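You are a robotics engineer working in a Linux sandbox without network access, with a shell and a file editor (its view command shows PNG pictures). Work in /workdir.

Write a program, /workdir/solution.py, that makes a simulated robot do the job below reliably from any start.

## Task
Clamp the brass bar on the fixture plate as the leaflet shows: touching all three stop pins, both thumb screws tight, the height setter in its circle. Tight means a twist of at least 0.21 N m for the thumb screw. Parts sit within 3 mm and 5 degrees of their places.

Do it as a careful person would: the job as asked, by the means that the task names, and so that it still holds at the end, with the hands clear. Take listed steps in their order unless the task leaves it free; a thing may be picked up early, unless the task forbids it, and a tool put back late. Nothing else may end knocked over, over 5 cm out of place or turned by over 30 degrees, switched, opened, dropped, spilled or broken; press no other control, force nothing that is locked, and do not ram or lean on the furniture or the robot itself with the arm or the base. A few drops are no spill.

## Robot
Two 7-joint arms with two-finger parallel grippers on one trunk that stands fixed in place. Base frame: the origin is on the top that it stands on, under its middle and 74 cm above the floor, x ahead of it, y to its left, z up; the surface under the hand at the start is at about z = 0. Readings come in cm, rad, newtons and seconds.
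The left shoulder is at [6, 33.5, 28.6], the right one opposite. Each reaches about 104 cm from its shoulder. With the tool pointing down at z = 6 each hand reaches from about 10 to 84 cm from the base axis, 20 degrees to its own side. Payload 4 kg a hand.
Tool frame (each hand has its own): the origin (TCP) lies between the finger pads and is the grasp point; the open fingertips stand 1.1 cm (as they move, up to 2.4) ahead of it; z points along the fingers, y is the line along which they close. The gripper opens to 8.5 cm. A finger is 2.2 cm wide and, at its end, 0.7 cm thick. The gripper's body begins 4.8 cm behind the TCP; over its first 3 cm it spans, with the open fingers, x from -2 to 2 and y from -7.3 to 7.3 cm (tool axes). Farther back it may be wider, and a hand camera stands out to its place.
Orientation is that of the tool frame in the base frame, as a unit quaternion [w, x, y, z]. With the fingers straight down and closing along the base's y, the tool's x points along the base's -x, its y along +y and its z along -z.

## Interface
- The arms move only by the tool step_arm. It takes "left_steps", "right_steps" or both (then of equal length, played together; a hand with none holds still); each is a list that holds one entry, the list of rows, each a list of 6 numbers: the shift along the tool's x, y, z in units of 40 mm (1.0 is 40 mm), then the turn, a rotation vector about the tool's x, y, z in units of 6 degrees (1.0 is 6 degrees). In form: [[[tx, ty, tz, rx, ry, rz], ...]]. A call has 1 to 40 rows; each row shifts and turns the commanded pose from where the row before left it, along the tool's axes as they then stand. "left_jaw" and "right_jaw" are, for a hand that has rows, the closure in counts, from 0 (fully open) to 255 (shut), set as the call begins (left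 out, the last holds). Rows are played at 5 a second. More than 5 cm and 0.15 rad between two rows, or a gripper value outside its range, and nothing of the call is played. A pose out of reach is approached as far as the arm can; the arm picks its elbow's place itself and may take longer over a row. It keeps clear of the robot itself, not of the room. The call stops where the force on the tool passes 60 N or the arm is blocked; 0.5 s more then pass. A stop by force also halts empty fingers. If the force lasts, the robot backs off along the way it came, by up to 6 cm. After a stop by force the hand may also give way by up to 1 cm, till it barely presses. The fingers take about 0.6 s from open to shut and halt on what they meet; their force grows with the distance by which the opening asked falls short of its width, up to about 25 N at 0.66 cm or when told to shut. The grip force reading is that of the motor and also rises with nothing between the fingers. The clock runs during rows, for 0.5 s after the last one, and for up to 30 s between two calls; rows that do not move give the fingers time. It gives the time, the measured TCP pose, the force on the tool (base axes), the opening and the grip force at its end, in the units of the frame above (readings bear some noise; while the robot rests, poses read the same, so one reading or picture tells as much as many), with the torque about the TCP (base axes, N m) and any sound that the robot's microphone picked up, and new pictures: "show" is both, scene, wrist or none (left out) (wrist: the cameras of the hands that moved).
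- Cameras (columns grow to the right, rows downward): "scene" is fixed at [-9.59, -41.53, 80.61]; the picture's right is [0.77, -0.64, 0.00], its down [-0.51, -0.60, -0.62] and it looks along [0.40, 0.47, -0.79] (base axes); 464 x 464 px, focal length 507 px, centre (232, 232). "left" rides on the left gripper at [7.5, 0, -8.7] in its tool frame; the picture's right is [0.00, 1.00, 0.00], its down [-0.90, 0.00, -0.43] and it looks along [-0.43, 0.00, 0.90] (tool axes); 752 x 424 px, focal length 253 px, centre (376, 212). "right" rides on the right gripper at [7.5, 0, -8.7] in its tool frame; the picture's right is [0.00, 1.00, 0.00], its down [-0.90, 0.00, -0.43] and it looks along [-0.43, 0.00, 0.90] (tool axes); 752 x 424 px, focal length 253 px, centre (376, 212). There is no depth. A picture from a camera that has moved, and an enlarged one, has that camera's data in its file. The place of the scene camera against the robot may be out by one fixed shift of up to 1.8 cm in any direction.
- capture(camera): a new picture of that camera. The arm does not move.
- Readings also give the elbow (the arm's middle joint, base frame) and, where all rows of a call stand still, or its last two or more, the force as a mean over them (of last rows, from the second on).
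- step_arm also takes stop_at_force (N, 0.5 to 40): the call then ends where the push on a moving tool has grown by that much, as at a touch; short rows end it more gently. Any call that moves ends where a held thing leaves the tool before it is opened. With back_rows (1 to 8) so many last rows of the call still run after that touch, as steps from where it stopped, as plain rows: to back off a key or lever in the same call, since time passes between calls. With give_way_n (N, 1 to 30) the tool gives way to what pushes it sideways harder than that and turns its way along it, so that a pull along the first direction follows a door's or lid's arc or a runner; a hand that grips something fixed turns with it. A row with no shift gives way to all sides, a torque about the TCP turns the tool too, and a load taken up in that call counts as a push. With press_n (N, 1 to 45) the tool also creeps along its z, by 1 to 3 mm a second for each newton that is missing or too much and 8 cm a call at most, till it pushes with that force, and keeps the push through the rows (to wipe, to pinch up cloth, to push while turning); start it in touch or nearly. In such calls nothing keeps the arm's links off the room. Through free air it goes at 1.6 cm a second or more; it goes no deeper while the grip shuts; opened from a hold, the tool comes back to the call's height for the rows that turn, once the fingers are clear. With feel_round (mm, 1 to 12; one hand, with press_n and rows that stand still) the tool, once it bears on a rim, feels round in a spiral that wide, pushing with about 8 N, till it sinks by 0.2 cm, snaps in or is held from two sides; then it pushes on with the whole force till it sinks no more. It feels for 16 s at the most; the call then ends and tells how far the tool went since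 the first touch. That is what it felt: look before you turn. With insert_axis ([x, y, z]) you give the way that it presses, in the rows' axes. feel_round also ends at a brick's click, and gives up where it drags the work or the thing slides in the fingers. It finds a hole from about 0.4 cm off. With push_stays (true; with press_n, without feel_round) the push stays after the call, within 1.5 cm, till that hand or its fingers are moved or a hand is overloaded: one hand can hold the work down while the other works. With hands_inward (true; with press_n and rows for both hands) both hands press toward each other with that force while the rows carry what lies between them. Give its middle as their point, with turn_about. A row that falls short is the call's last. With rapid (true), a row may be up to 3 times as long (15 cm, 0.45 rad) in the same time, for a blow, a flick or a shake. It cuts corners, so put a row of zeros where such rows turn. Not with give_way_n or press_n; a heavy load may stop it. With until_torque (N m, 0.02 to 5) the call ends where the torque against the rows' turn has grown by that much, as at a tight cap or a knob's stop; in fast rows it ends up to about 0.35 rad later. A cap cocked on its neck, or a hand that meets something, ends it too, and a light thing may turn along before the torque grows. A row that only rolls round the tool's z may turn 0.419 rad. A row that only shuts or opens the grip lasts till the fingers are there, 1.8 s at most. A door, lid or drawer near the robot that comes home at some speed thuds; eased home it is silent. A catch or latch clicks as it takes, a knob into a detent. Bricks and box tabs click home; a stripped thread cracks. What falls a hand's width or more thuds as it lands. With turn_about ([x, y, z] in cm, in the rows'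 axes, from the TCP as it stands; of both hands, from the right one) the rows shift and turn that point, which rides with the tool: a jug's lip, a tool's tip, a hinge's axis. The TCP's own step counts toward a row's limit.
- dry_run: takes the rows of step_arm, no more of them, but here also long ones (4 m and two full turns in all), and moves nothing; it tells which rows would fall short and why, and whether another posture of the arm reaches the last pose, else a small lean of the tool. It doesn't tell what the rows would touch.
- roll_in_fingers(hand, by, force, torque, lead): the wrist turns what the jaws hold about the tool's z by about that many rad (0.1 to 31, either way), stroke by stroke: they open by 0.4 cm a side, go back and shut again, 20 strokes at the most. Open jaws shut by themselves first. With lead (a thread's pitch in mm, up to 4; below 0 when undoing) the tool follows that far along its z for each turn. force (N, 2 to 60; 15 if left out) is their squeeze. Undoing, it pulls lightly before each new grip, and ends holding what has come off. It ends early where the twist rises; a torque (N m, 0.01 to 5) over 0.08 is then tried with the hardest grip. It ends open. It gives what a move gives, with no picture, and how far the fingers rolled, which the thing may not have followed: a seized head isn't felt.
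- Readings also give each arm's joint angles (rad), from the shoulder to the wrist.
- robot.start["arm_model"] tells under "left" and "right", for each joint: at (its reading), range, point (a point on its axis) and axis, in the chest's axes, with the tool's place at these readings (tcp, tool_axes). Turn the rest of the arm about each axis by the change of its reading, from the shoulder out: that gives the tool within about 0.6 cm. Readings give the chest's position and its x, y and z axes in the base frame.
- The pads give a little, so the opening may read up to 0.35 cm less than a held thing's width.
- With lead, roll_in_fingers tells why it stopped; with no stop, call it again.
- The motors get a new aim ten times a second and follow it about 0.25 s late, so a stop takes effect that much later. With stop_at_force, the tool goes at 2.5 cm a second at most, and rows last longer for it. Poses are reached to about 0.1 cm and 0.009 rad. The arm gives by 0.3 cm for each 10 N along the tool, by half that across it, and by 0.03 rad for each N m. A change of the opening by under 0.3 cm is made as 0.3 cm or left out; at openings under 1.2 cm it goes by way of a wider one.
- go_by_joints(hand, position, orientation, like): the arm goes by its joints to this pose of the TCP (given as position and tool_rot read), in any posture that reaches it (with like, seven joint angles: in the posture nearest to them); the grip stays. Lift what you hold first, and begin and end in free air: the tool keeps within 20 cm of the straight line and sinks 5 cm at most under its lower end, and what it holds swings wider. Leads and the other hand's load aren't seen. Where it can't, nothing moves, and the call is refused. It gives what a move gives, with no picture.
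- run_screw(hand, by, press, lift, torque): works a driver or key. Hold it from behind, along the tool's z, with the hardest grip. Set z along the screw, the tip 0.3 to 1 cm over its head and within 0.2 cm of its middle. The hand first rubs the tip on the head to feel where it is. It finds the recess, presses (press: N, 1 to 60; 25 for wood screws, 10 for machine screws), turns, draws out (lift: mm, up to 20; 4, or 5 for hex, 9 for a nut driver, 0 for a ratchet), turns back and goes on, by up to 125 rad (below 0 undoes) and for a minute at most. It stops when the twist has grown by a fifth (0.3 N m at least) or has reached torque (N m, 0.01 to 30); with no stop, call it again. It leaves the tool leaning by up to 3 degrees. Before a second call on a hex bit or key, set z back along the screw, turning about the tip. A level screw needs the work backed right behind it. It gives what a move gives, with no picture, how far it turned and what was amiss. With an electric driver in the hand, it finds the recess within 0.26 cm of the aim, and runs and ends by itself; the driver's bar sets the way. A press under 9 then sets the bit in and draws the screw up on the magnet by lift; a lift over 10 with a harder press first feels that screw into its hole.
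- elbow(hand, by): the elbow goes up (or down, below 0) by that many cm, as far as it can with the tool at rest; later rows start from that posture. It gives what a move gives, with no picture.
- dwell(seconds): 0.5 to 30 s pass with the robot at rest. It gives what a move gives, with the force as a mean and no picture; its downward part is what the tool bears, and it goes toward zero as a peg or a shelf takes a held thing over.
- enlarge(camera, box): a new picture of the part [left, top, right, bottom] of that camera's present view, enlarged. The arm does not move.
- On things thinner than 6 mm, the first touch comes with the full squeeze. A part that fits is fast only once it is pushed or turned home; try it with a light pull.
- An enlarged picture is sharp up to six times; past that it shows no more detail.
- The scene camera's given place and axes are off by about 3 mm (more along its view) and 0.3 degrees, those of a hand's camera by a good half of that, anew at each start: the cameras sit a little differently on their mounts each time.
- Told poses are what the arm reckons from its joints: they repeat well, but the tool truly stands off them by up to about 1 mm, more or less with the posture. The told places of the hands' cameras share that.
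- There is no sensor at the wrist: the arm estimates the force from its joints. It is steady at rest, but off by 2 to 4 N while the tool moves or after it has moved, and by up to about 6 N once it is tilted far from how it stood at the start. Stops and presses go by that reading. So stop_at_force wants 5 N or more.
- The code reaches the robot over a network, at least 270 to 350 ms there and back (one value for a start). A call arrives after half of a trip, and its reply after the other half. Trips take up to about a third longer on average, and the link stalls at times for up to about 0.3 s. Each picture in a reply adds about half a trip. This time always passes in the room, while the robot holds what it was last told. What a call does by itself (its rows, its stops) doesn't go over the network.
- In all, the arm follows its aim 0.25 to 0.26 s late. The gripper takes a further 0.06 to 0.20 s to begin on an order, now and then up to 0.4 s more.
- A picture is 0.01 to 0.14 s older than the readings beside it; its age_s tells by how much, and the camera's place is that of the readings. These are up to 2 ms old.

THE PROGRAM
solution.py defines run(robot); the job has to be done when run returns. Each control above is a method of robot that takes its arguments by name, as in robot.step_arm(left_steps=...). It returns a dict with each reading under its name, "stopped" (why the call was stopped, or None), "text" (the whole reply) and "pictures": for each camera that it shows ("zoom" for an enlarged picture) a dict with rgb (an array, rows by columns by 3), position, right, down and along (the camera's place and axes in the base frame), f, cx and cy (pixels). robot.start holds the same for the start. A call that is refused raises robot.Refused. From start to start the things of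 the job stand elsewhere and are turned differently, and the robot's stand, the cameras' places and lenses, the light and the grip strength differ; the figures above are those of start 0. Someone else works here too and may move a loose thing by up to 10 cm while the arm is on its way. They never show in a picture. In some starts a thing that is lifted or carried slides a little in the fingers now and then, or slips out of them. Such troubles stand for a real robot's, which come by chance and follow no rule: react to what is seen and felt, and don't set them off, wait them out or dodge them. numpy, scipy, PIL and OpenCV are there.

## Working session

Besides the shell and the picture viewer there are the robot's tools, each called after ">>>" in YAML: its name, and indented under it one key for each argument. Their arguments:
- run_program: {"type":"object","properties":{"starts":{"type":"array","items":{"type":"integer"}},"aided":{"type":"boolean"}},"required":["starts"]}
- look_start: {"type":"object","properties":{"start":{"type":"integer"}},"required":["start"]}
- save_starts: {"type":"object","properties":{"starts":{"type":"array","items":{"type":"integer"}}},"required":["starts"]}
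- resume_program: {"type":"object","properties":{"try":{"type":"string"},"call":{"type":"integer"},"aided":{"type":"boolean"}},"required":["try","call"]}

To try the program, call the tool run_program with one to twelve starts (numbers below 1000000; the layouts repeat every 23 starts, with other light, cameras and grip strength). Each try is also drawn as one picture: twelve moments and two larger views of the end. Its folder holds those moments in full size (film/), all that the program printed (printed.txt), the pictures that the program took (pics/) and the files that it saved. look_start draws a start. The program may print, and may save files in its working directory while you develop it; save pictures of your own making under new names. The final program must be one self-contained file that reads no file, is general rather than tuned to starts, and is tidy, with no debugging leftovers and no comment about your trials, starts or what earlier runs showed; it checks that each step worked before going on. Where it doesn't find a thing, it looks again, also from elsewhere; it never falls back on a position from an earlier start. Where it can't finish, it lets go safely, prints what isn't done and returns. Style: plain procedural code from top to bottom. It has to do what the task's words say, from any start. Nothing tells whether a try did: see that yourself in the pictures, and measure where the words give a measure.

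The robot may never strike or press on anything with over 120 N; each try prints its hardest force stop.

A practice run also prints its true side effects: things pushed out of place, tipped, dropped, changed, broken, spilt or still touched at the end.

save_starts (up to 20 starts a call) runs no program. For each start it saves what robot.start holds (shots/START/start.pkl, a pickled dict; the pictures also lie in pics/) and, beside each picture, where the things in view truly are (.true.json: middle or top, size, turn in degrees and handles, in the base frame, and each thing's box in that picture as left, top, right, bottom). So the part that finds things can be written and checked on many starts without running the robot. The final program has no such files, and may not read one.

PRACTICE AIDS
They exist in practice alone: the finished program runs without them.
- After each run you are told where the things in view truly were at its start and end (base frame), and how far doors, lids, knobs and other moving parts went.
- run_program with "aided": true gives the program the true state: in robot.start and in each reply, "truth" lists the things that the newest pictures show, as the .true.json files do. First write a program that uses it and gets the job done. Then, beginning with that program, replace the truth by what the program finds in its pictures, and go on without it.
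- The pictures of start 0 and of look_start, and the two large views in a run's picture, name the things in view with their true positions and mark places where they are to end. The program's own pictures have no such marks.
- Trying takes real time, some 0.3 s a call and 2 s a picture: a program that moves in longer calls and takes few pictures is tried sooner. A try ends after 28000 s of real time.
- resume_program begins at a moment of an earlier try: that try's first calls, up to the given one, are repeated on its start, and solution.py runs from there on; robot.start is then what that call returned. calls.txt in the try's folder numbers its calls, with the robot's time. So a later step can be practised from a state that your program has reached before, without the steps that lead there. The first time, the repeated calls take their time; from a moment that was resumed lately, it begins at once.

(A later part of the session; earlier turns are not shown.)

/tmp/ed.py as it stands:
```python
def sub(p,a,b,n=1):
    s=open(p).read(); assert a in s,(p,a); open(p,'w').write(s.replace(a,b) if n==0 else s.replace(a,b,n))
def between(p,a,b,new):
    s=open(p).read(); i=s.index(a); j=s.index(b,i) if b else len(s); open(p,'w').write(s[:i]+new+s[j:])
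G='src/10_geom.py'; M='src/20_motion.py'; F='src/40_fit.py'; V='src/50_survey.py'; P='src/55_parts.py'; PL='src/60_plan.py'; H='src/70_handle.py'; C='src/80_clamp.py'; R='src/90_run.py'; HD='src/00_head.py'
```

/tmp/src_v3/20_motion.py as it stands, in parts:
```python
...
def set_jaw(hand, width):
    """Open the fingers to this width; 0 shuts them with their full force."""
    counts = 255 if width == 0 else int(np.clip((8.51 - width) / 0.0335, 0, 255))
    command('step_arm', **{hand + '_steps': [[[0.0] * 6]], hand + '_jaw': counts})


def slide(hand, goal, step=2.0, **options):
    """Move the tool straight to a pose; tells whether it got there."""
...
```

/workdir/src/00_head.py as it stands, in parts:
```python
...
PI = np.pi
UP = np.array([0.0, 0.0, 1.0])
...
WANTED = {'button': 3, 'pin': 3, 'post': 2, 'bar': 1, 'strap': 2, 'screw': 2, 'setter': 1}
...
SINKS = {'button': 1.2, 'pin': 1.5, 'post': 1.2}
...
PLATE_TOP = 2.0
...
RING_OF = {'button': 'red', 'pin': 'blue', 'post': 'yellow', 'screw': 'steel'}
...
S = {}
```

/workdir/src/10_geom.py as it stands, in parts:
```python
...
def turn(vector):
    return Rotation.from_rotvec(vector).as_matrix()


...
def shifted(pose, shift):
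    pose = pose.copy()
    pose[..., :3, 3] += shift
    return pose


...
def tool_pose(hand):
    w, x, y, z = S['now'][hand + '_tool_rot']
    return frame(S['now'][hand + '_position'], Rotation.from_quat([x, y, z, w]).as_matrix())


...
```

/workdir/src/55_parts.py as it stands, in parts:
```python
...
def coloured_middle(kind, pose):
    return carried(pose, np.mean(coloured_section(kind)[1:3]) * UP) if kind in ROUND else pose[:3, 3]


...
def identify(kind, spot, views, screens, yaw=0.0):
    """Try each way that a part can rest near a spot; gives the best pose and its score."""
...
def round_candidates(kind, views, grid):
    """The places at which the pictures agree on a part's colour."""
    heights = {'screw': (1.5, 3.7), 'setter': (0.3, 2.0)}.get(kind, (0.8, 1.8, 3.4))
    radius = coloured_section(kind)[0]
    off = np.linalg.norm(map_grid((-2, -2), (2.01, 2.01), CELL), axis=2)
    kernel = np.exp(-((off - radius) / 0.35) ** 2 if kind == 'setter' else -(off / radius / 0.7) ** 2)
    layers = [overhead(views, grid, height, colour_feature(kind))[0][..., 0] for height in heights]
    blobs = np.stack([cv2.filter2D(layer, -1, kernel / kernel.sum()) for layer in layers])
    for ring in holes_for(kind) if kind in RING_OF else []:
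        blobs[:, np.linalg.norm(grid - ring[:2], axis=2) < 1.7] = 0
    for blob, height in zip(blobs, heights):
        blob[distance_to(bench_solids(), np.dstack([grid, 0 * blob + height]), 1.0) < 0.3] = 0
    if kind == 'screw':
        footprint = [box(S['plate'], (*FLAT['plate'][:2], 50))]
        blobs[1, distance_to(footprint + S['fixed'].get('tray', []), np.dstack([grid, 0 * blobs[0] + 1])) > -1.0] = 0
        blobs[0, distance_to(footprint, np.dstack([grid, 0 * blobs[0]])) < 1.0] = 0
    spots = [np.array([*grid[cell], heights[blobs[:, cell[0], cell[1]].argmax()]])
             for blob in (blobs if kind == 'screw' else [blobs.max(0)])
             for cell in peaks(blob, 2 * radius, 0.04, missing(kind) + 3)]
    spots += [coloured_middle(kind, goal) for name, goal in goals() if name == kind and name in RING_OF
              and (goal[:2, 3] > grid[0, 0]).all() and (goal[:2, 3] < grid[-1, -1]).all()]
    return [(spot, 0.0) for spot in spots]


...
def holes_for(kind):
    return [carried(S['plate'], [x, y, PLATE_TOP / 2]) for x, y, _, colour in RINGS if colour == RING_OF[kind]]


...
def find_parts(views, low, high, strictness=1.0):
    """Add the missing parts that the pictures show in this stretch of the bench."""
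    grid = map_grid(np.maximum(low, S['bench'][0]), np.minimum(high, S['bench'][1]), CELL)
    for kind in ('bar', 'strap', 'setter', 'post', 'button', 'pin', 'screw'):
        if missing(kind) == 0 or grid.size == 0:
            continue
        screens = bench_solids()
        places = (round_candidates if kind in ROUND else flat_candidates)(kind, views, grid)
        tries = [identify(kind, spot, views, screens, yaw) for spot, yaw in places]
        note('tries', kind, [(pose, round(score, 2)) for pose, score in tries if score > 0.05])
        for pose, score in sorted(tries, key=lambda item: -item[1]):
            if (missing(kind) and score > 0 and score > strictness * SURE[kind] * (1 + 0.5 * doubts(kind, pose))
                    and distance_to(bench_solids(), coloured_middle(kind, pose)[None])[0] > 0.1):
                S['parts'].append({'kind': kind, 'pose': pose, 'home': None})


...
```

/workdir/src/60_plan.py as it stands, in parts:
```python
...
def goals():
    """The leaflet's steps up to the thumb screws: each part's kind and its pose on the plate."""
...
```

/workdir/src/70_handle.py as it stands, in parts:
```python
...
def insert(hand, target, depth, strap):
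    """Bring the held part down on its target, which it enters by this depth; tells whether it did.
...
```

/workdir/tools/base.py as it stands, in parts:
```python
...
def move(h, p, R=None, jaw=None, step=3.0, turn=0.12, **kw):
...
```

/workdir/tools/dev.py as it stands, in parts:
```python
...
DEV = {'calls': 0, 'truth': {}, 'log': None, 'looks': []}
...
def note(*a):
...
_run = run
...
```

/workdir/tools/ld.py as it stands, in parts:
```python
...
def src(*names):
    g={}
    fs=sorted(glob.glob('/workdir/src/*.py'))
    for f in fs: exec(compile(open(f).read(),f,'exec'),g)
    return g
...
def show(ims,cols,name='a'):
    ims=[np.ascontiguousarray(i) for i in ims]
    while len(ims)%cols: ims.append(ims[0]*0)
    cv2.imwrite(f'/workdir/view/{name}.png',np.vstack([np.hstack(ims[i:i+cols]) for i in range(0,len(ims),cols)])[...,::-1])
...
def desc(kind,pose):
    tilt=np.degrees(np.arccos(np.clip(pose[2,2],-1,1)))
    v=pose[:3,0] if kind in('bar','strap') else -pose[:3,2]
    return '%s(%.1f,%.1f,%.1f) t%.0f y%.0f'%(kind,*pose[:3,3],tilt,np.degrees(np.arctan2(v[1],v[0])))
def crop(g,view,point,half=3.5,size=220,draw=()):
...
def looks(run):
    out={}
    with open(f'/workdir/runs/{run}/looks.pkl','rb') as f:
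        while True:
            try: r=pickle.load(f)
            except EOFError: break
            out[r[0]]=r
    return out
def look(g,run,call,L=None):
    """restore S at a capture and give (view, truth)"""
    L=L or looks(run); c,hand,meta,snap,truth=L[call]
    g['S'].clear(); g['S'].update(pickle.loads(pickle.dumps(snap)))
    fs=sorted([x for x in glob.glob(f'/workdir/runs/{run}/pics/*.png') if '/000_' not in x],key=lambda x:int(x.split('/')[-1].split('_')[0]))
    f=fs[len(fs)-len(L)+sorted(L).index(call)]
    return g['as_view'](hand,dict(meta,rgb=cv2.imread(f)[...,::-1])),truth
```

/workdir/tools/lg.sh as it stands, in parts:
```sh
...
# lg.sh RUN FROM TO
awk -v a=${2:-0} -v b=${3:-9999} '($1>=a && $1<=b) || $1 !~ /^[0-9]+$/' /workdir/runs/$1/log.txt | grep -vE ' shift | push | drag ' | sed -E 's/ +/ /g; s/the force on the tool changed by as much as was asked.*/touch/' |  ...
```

View /workdir/view/a.png

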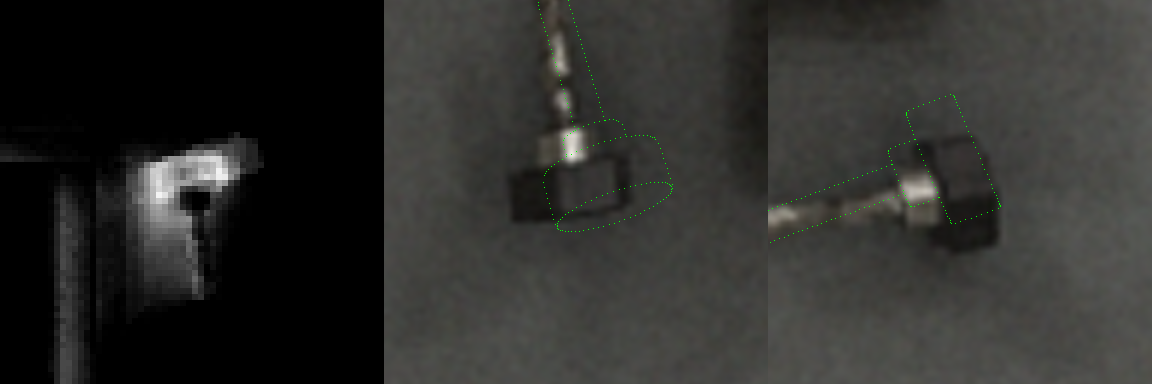

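```bash
cd /workdir; for s in 73 77 81; do echo "== $s"; grep -E "gaps|twist -3|push |drag " runs/028_start$s/log.txt | grep -v stopped | cut -c1-110; done; echo; grep -v ' shift ' runs/028_start77/log.txt | sed -E 's/the force on the tool changed by as much as was asked.*/touch/' | grep -E "move|left the|forget|step |tries|seated (screw|setter|strap|bar)" | awk '$1>40' | cut -c1-170 | head -80
```

```text
== 73
 233  537.9 end push [30.74 -0.89 5.45] [-0.70 -9.00 -1.90] 5.00
 235  543.7 push [0.97 0.45 -0.12] [-8.00 -1.00 1.10] 6.24
 236  545.8 drag [0.98 0.70 -0.17] [-7.40 -4.90 0.00] 6.19
 248  559.6 gaps [-0.064, -0.062, 0.054]
 254  573.3 end push [31.04 -0.84 4.65] [-0.30 -12.00 0.10] 5.00
 256  579.2 push [0.71 0.72 -0.13] [-11.20 -0.10 0.90] 6.24
 257  581.3 drag [0.71 0.93 -0.14] [-10.30 -4.80 1.00] 6.24
 268  594.4 gaps [0.003, -0.038, -0.033]
 413  912.4 gaps [-0.047, -0.018, -0.02]
 449 1249.0 gaps [-0.021, -0.047, -0.046]
== 77
 400  950.1 end push [30.78 -10.69 5.47] [1.10 -9.70 -1.80] 5.00
 402  955.2 push [0.97 0.47 -0.12] [-9.90 1.40 3.00] 6.16
 403  957.2 drag [0.98 0.66 -0.12] [-8.10 -2.00 1.40] 6.16
 415  970.7 gaps [-0.081, -0.118, -0.037]
 572 1335.1 gaps [-0.052, -0.075, 0.059]
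 578 1350.5 end push [31.04 -10.78 4.59] [-0.30 -1.90 -0.30] 5.00
 580 1355.4 push [0.72 0.02 -0.08] [-10.70 1.40 2.00] 6.16
 581 1357.4 drag [0.72 0.17 -0.15] [-10.40 -3.80 1.60] 6.16
 592 1369.8 gaps [-0.047, -0.054, -0.001]
 628 1717.7 gaps [-0.059, -0.064, -0.043]
== 81
 246  553.6 end push [30.74 9.18 5.42] [-0.40 -8.20 1.50] 5.00
 248  559.0 push [0.87 0.42 -0.18] [-6.80 -0.30 0.50] 6.15
 249  560.9 drag [0.88 0.81 -0.24] [-6.00 -3.50 -0.90] 6.15
 261  574.6 gaps [-0.02, 0.046, -0.024]
 267  588.8 end push [30.99 9.07 4.65] [-0.20 0.60 1.40] 5.00
 269  593.5 push [0.66 0.05 -0.07] [-8.20 2.30 -1.30] 6.15
 270  595.4 drag [0.66 0.29 -0.17] [-9.60 -3.90 0.60] 6.15
 281  608.7 gaps [0.096, 0.098, 0.022]
 287  623.1 end push [30.87 9.12 4.61] [1.40 -2.20 1.70] 5.00
 289  628.0 push [0.76 0.04 -0.07] [-8.50 -1.40 2.70] 6.15
 290  629.8 drag [0.75 0.30 -0.15] [-7.60 -2.60 1.40] 6.15
 301  642.9 gaps [-0.062, -0.005, -0.033]
 514 1219.6 gaps [-0.035, -0.043, -0.092]
 550 1580.4 gaps [-0.05, 0.004, 0.014]

  47  163.9 step button
  50  169.6 move button right (13.67,-1.89,3.75 t180 y-30) (32.28,-7.68,4.56 t180 y-90) True False
  64  193.5 step button
  67  198.0 move button right (9.37,17.55,3.95 t165 y-60) (15.25,0.75,3.95 t165 y-45) False False
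  79  224.8 move button right (14.97,0.73,3.75 t180 y-45) (29.68,-7.68,4.56 t180 y-15) True False
  93  250.1 step button
  99  268.9 move button left (19.46,-10.63,2.43 t120 y-105) (15.00,-0.93,2.89 t150 y-90) False False
 105  282.0 REFUSED go_by_joints it found no way there; nothing moved
 121  318.9 move button right (14.06,1.77,2.83 t140 y98) (16.63,1.00,3.17 t144 y180) False False
 133  353.5 move button right (14.99,1.01,3.75 t180 y135) (30.98,-14.38,4.56 t180 y75) True False
 138  363.1   stopped go_by_joints stopped (right hand): the held thing left the tool; the commanded pose is now the measured one
 138  365.0 forget button (14.99,1.01,1.10 t0 y0)
 142  373.0 tries button [[(23.40,-2.60,0.80 t90 y12) 0.44] [(32.19,-7.76,1.90 t0 y-0) 0.31] [(29.65,-7.77,1.90 t0 y-0) 0.34] [(30.36,-14.82,1.60 t90 y-173) 0.06]]
 145  387.4 move button right (22.09,-2.80,2.70 t180 y-168) (15.70,1.00,2.70 t180 y-0) False True
 163  446.5 move button right (15.60,1.11,2.92 t150 y1) (15.00,1.75,2.92 t150 y90) False False
 178  483.0 move button left (15.24,0.08,2.83 t140 y-90) (17.03,1.00,2.73 t130 y-180) False False
 190  516.1 move button left (14.74,1.01,3.75 t180 y135) (30.98,-14.38,4.56 t180 y165) True False
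 208  547.7 step pin
 211  564.6 move pin left (46.97,15.04,5.05 t180 y120) (34.10,-7.88,5.57 t180 y-0) True False
 225  591.3 step pin
 230  606.9 move pin right (16.44,24.68,5.05 t180 y-0) (34.10,-13.88,5.57 t180 y15) True False
 244  632.5 step pin
 247  637.0 move pin right (10.39,10.01,5.25 t165 y15) (15.35,1.09,5.25 t165 y15) False False
 259  660.7 move pin right (14.96,1.02,5.05 t180 y15) (29.48,-5.26,5.57 t180 y-90) True False
 273  687.5 step post
 276  692.0 move post right (49.12,1.01,4.54 t180 y-90) (30.98,0.12,5.36 t180 y-60) True False
 280  699.2   stopped step_arm stopped in row 7 (right hand): the held thing left the tool; the commanded pose is now the measured one
 280  701.3 forget post (49.12,1.01,2.10 t0 y-0)
 284  709.0 tries post [[(50.60,3.98,0.90 t90 y-120) 0.38]]
 287  714.2 move post right (49.09,10.82,4.54 t180 y0) (30.98,0.12,5.36 t180 y30) True False
 301  738.6 step post
 304  749.5 forget post (50.60,3.98,0.90 t90 y-120)
 308  758.0 tries post [[(43.12,-2.80,0.90 t90 y-154) 0.35] [(31.96,0.64,4.10 t0 y0) 0.10]]
 311  765.4 move post right (43.35,-2.75,2.69 t180 y19) (15.00,1.00,2.69 t180 y45) False False
 323  790.6 move post right (15.36,1.53,2.91 t150 y45) (16.94,1.52,3.04 t120 y-165) False False
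 327  798.1   stopped step_arm stopped in row 5 (right hand): the held thing left the tool; the commanded pose is now the measured one
 327  799.6 forget post (14.69,0.87,0.90 t90 y-135)
 331  808.3 tries post [[(15.30,1.40,0.90 t90 y-128) 0.38] [(30.86,0.11,2.90 t0 y0) 0.46]]
 334  816.0 move post right (15.89,2.05,2.91 t150 y46) (16.94,1.52,3.04 t120 y-165) False False
 347  854.8 move post right (15.08,1.06,4.54 t180 y135) (30.98,-21.88,5.36 t180 y105) True False
 373  888.8 step bar
 376  897.5 move bar right (22.87,-46.63,2.58 t165 y-79) (15.19,0.81,2.58 t165 y-45) False False
 389  928.2 move bar right (14.94,0.87,2.37 t180 y-45) (30.98,-10.88,5.38 t180 y-90) True False
 407  962.0 seated bar [0.09 0.07 0.00] 0.10 0.34 TRUE [31.1, -10.9, 3.6] t0 y-90
 415  970.7 step strap
 418  977.5 move strap right (48.41,-50.43,2.67 t180 y-82) (30.98,-19.38,6.88 t180 y-90) True False
 432 1002.6 seated strap [-0.02 0.00 0.00] 0.00 0.43 TRUE [31.0, -18.9, 4.8] t0 y-90
 432 1002.6 step strap
 435 1006.0 move strap right (41.93,-25.00,2.67 t180 y-122) (30.98,-2.38,6.88 t180 y90) True False
 449 1037.0 seated strap [0.03 0.02 0.00] 0.30 0.52 TRUE [31.0, -3.1, 4.8] t0 y90
 452 1040.7 seated strap [-0.03 0.05 0.00] 0.10 0.46 TRUE [31.0, -18.9, 4.8] t0 y-90
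 453 1040.7 seated strap [0.02 -0.03 -0.00] 0.20 0.43 TRUE [31.0, -18.9, 4.8] t0 y-90
 453 1040.7 step screw
 467 1076.4 move screw left (30.10,-33.10,2.72 t180 y-166) (15.00,1.00,2.72 t180 y0) False False
 476 1105.5 forget screw (12.60,1.00,1.55 t90 y-180)
 480 1113.6 tries screw [[(12.69,0.71,1.55 t90 y174) 0.12] [(28.53,-11.62,3.55 t90 y-48) 0.08] [(29.03,-4.48,3.13 t76 y-110) 0.06] [(27.70,-8.98,3.13 t76 y-74) 0.07]]
 486 1139.7 move screw left (15.96,0.96,2.87 t140 y-180) (31.64,-17.34,8.40 t130 y60) True False
 512 1190.3 seated screw [-0.03 0.06 -0.00] 0.00 0.21 TRUE [31.0, -18.6, 5.0] t0 y76
 512 1190.3 step screw
 519 1209.6 move screw left (17.04,-30.20,3.30 t149 y-85) (15.55,0.47,3.30 t149 y168) False True
 525 1225.8   stopped step_arm stopped in row 11 (left hand): the held thing left the tool; the commanded pose is now the measured one
 527 1232.9 forget screw (12.60,1.00,1.55 t90 y-180)
 531 1244.9 tries screw [[(12.94,1.56,1.55 t90 y157) 0.15] [(27.46,-11.99,3.13 t76 y-70) 0.09] [(28.51,-14.23,3.13 t76 y82) 0.07] [(27.56,-11.27,3.13 t76 y70) 0.08] [(30.
 537 1273.6 move screw left (16.15,0.60,2.87 t140 y160) (31.32,-2.01,8.40 t130 y75) True False
 542 1284.9 REFUSED go_by_joints it found no way there; nothing moved
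 559 1317.9 seated screw [-0.01 0.00 -0.00] 0.00 0.15 TRUE [31.0, -3.4, 5.0] t0 y90
 563 1326.3 seated screw [-0.02 -0.03 -0.00] 0.00 0.08 TRUE [31.0, -18.6, 5.0] t0 y76
 564 1326.3 seated screw [0.06 0.03 0.00] 0.00 0.13 TRUE [31.0, -18.6, 5.0] t0 y76
 628 1717.7 step setter
 633 1738.5 move setter left (12.32,-9.99,3.20 t180 y-0) (31.03,-10.83,7.42 t180 y60) True False
 646 1761.2 seated setter [0.00 0.04 -0.00] 0.00 0.28 TRUE [31.0, -11.0, 5.2] t0 y172
```

```bash
cd /workdir; for f in runs/02[5-8]_start*/log.txt; do python3 - $f <<'E'
import sys,re
L=open(sys.argv[1]).read().split('\n')
for i,l in enumerate(L):
    if 'left the tool' in l:
        mv=[x for x in L[:i] if ' move ' in x][-1]; g=[x for x in L[:i] if ' grip ' in x][-1]
        nxt=[x for x in L[i:i+8] if 'look round' in x]
        print(sys.argv[1][5:16],mv.split()[3],'calls since grip',int(l.split()[0])-int(g.split()[0]),l.split()[3],re.findall(r'row \d+',l),'from',re.findall(r'\((-?[\d.]+,-?[\d.]+)',mv),'at',nxt[0].split('round')[1] if nxt else '')
E
done
```

```text
025_start37 button calls since grip 3 step_arm ['row 8'] from ['16.43,3.08', '15.48,4.80'] at  [15.00 3.00 0.00]
025_start37 setter calls since grip 1 step_arm ['row 7'] from ['25.78,-59.03', '31.11,-20.90'] at  [25.85 -59.00 0.00]
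025_start38 button calls since grip 2 go_by_joints [] from ['47.25,-21.90', '32.35,-7.75'] at  [36.73 -10.36 0.00]
025_start38 button calls since grip 2 go_by_joints [] from ['43.58,-9.16', '15.00,-4.93'] at  [43.89 -9.66 0.00]
025_start39 bar calls since grip 1 step_arm ['row 6'] from ['11.78,-5.73', '31.00,-0.85'] at  [11.78 -5.81 0.00]
025_start39 screw calls since grip 1 step_arm ['row 5'] from ['43.01,-19.46', '30.96,-9.61'] at  [42.97 -19.51 0.00]
025_start41 button calls since grip 2 go_by_joints [] from ['13.70,-16.35', '24.69,-2.79'] at  [16.32 -14.19 0.00]
025_start42 pin calls since grip 1 step_arm ['row 7'] from ['37.15,-10.85', '29.11,-3.10'] at  [37.09 -10.91 0.00]
025_start42 strap calls since grip 2 go_by_joints [] from ['52.96,-42.57', '26.01,-14.60'] at  [50.36 -33.31 0.00]
025_start44 pin calls since grip 1 step_arm ['row 7'] from ['21.73,36.48', '34.18,5.99'] at  [21.69 36.41 0.00]
025_start44 post calls since grip 4 step_arm ['row 7'] from ['14.93,3.02', '31.06,-2.01'] at  [31.08 -2.04 0.00]
025_start44 bar calls since grip 2 go_by_joints [] from ['50.51,-27.66', '31.05,8.99'] at  [49.15 -17.02 0.00]
025_start44 screw calls since grip 2 go_by_joints [] from ['35.70,-9.99', '31.05,2.55'] at  [34.01 -7.45 0.00]
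025_start47 screw calls since grip 3 go_by_joints [] from ['16.05,-0.24', '31.45,7.91'] at  [18.26 0.48 0.00]
025_start69 button calls since grip 2 go_by_joints [] from ['37.26,4.33', '39.46,9.72'] at  [44.62 25.84 0.00]
027_start55 pin calls since grip 1 step_arm ['row 7'] from ['9.50,-19.00', '34.91,-3.65'] at  [9.49 -18.95 0.00]
027_start55 post calls since grip 6 step_arm ['row 1'] from ['41.07,25.93', '21.04,-0.07'] at  [21.09 0.04 0.00]
027_start55 screw calls since grip 1 step_arm ['row 7'] from ['34.48,-4.77', '21.70,-2.33'] at  [34.44 -4.78 0.00]
027_start59 post calls since grip 1 step_arm ['row 4'] from ['39.50,-9.79', '26.02,4.82'] at  [39.48 -9.77 0.00]
027_start59 bar calls since grip 1 step_arm ['row 7'] from ['47.69,-39.57', '26.04,-6.18'] at  [47.73 -39.57 0.00]
027_start59 strap calls since grip 1 step_arm ['row 7'] from ['12.29,-9.81', '26.07,-14.68'] at  [12.27 -9.84 0.00]
027_start59 setter calls since grip 1 step_arm ['row 5'] from ['26.09,-6.19', '26.04,-6.18'] at  [26.05 -6.10 0.00]
028_start70 post calls since grip 2 go_by_joints [] from ['27.52,29.15', '31.03,-12.00'] at  [34.98 14.89 0.00]
028_start70 bar calls since grip 1 step_arm ['row 7'] from ['8.05,-19.48', '15.19,-1.19'] at  [8.00 -19.47 0.00]
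028_start77 button calls since grip 2 go_by_joints [] from ['14.99,1.01', '30.98,-14.38'] at  [23.34 -4.45 0.00]
028_start77 post calls since grip 1 step_arm ['row 7'] from ['49.12,1.01', '30.98,0.12'] at  [49.13 1.08 0.00]
028_start77 post calls since grip 1 step_arm ['row 5'] from ['15.36,1.53', '16.94,1.52'] at  [15.44 1.51 0.00]
028_start77 screw calls since grip 3 step_arm ['row 11'] from ['17.04,-30.20', '15.55,0.47'] at  [12.60 1.00 0.00]
028_start80 pin calls since grip 2 go_by_joints [] from ['39.74,27.92', '24.46,4.62'] at  [38.40 22.47 0.00]
028_start81 screw calls since grip 1 step_arm ['row 6'] from ['16.30,3.50', '31.23,0.15'] at  [12.60 3.00 0.00]
028_start81 screw calls since grip 3 step_arm ['row 12'] from ['11.97,-16.43', '30.24,-13.24'] at  [31.70 -14.70 0.00]
```

```bash
cd /workdir; grep -B1 gaps runs/028_start81/log.txt | head -9; cat > /tmp/u4.py <<'E'
import sys; sys.path.insert(0,'tools')
from ld import *
g=src(); g['note']=lambda *a:None; globals().update(g)
ims=[]
for run,c in (('028_start81',261),('028_start81',281),('028_start81',301),('028_start73',248),('028_start77',572)):
    L=looks(run); cs=sorted(L); calls=[x for x in cs if x<=c][-3:]
    views=[look(g,run,x,L)[0] for x in calls]
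    for hole,v in zip(holes_for('pin'),views): ims.append(crop(g,v,hole+2.1*UP,1.3,260))
show([ims[i*3+j] for j in range(3) for i in range(5)],5)
E
python3 /tmp/u4.py
```

```text
 261  574.6 shift plate [0.11 -0.09 -0.00] 0.00 0.41
 261  574.6 gaps [-0.02, 0.046, -0.024]
--
 281  608.7 shift plate [0.05 -0.02 0.00] 0.00 0.62
 281  608.7 gaps [0.096, 0.098, 0.022]
--
 301  642.9 shift plate [0.01 -0.05 -0.00] 0.00 0.62
 301  642.9 gaps [-0.062, -0.005, -0.033]
--
```

View /workdir/view/a.png

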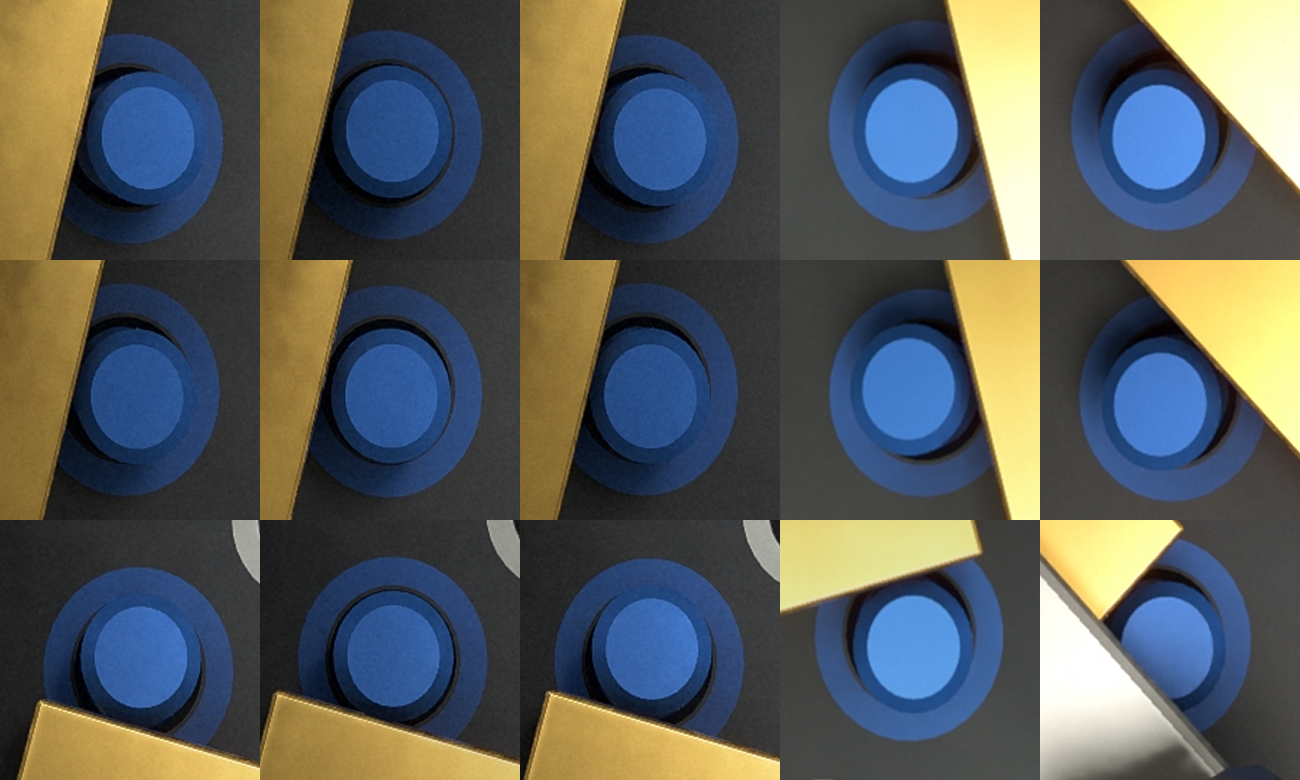

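```bash
cd /workdir; cat > /tmp/e6.py <<'E'
exec(open('/tmp/ed.py').read())
sub(P,"""        note('tries', kind""","""        unsure = [spot for (spot, _), (_, score) in zip(places, tries) if kind == 'screw' and 0.003 < score < 0.1]
        tries += [identify(kind, spot + 0.8 * turn(angle * UP)[:, 0], views, screens)
                  for spot in unsure if spot[2] < PLATE_TOP for angle in np.arange(4) * PI / 2]
        note('tries', kind""")
sub(P,"""    spots += [coloured_middle(kind, goal) for name, goal in goals() if name == kind and name in RING_OF
              and""","""    due = kind in SINKS or (kind == 'screw' and any(part['home'] is not None for part in S['parts']))
    spots += [coloured_middle(kind, goal) for name, goal in goals() if name == kind and due
              and""")
E
python3 /tmp/e6.py
cat > /tmp/stress.py <<'E'


_install = install
def install(part, move):
    rng, plan_ = DEV['rng'], DEV['drops']
    if plan_.get(part['kind'], 0) > 0 and rng.random() < (0.5 if WANTED[part['kind']] > 1 else 1):
        plan_[part['kind']] -= 1
        hand = move['hand']
        off = np.array([*rng.uniform(-2.5, 2.5, 2), rng.uniform(-2.0, 1.0)])
        slide(hand, shifted(tool_pose(hand), off), 1.0, stop_at_force=8)
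        set_jaw(hand, move['open'] + 1); slide(hand, shifted(tool_pose(hand), 3 * UP)); set_jaw(hand, 0)
        note('TESTDROP', part['kind'], off)
        return False
    return _install(part, move)
def dev_main(robot):
    rng = DEV['rng'] = np.random.default_rng(int(abs(robot.start['left_position'][0]) * 100 + abs(robot.start['right_position'][1]) * 1000))
    DEV['drops'] = {'screw': 2, rng.choice(['button', 'pin', 'post']): 1, rng.choice(['bar', 'strap', 'strap', 'setter']): 1}
    _run(robot)
E
cat > /tmp/u12.py <<'E'
import sys; sys.path.insert(0,'tools')
from ld import *
g=src(); g['note']=lambda *a:print([(desc('s',p),s) for p,s in a[2]]); globals().update(g)
run='028_start75'; L=looks(run)
for lo,hi in ((0,32),(405,437),(438,469)):
    views=[look(g,run,c,L)[0] for c in sorted(L) if lo<=c<=hi]; look(g,run,437,L)
    find_parts(views,*S['bench'])
E
time python3 /tmp/u12.py
```

```text
[('s(5.1,-18.3,1.1) t76 y-9', np.float64(0.14)), ('s(40.2,-42.3,1.5) t90 y-171', np.float64(0.12))]
[('s(31.0,-8.6,5.0) t0 y26', 0.33), ('s(40.0,-42.1,1.5) t90 y-167', np.float64(0.06)), ('s(40.1,-42.4,1.5) t90 y-170', np.float64(0.11))]
[('s(31.0,-8.6,5.0) t0 y85', 0.34), ('s(40.1,-42.1,1.5) t90 y-172', np.float64(0.09)), ('s(40.1,-42.4,1.5) t90 y-171', np.float64(0.11))]
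real	2m31.271s
user	2m26.840s
sys	0m0.579s
```

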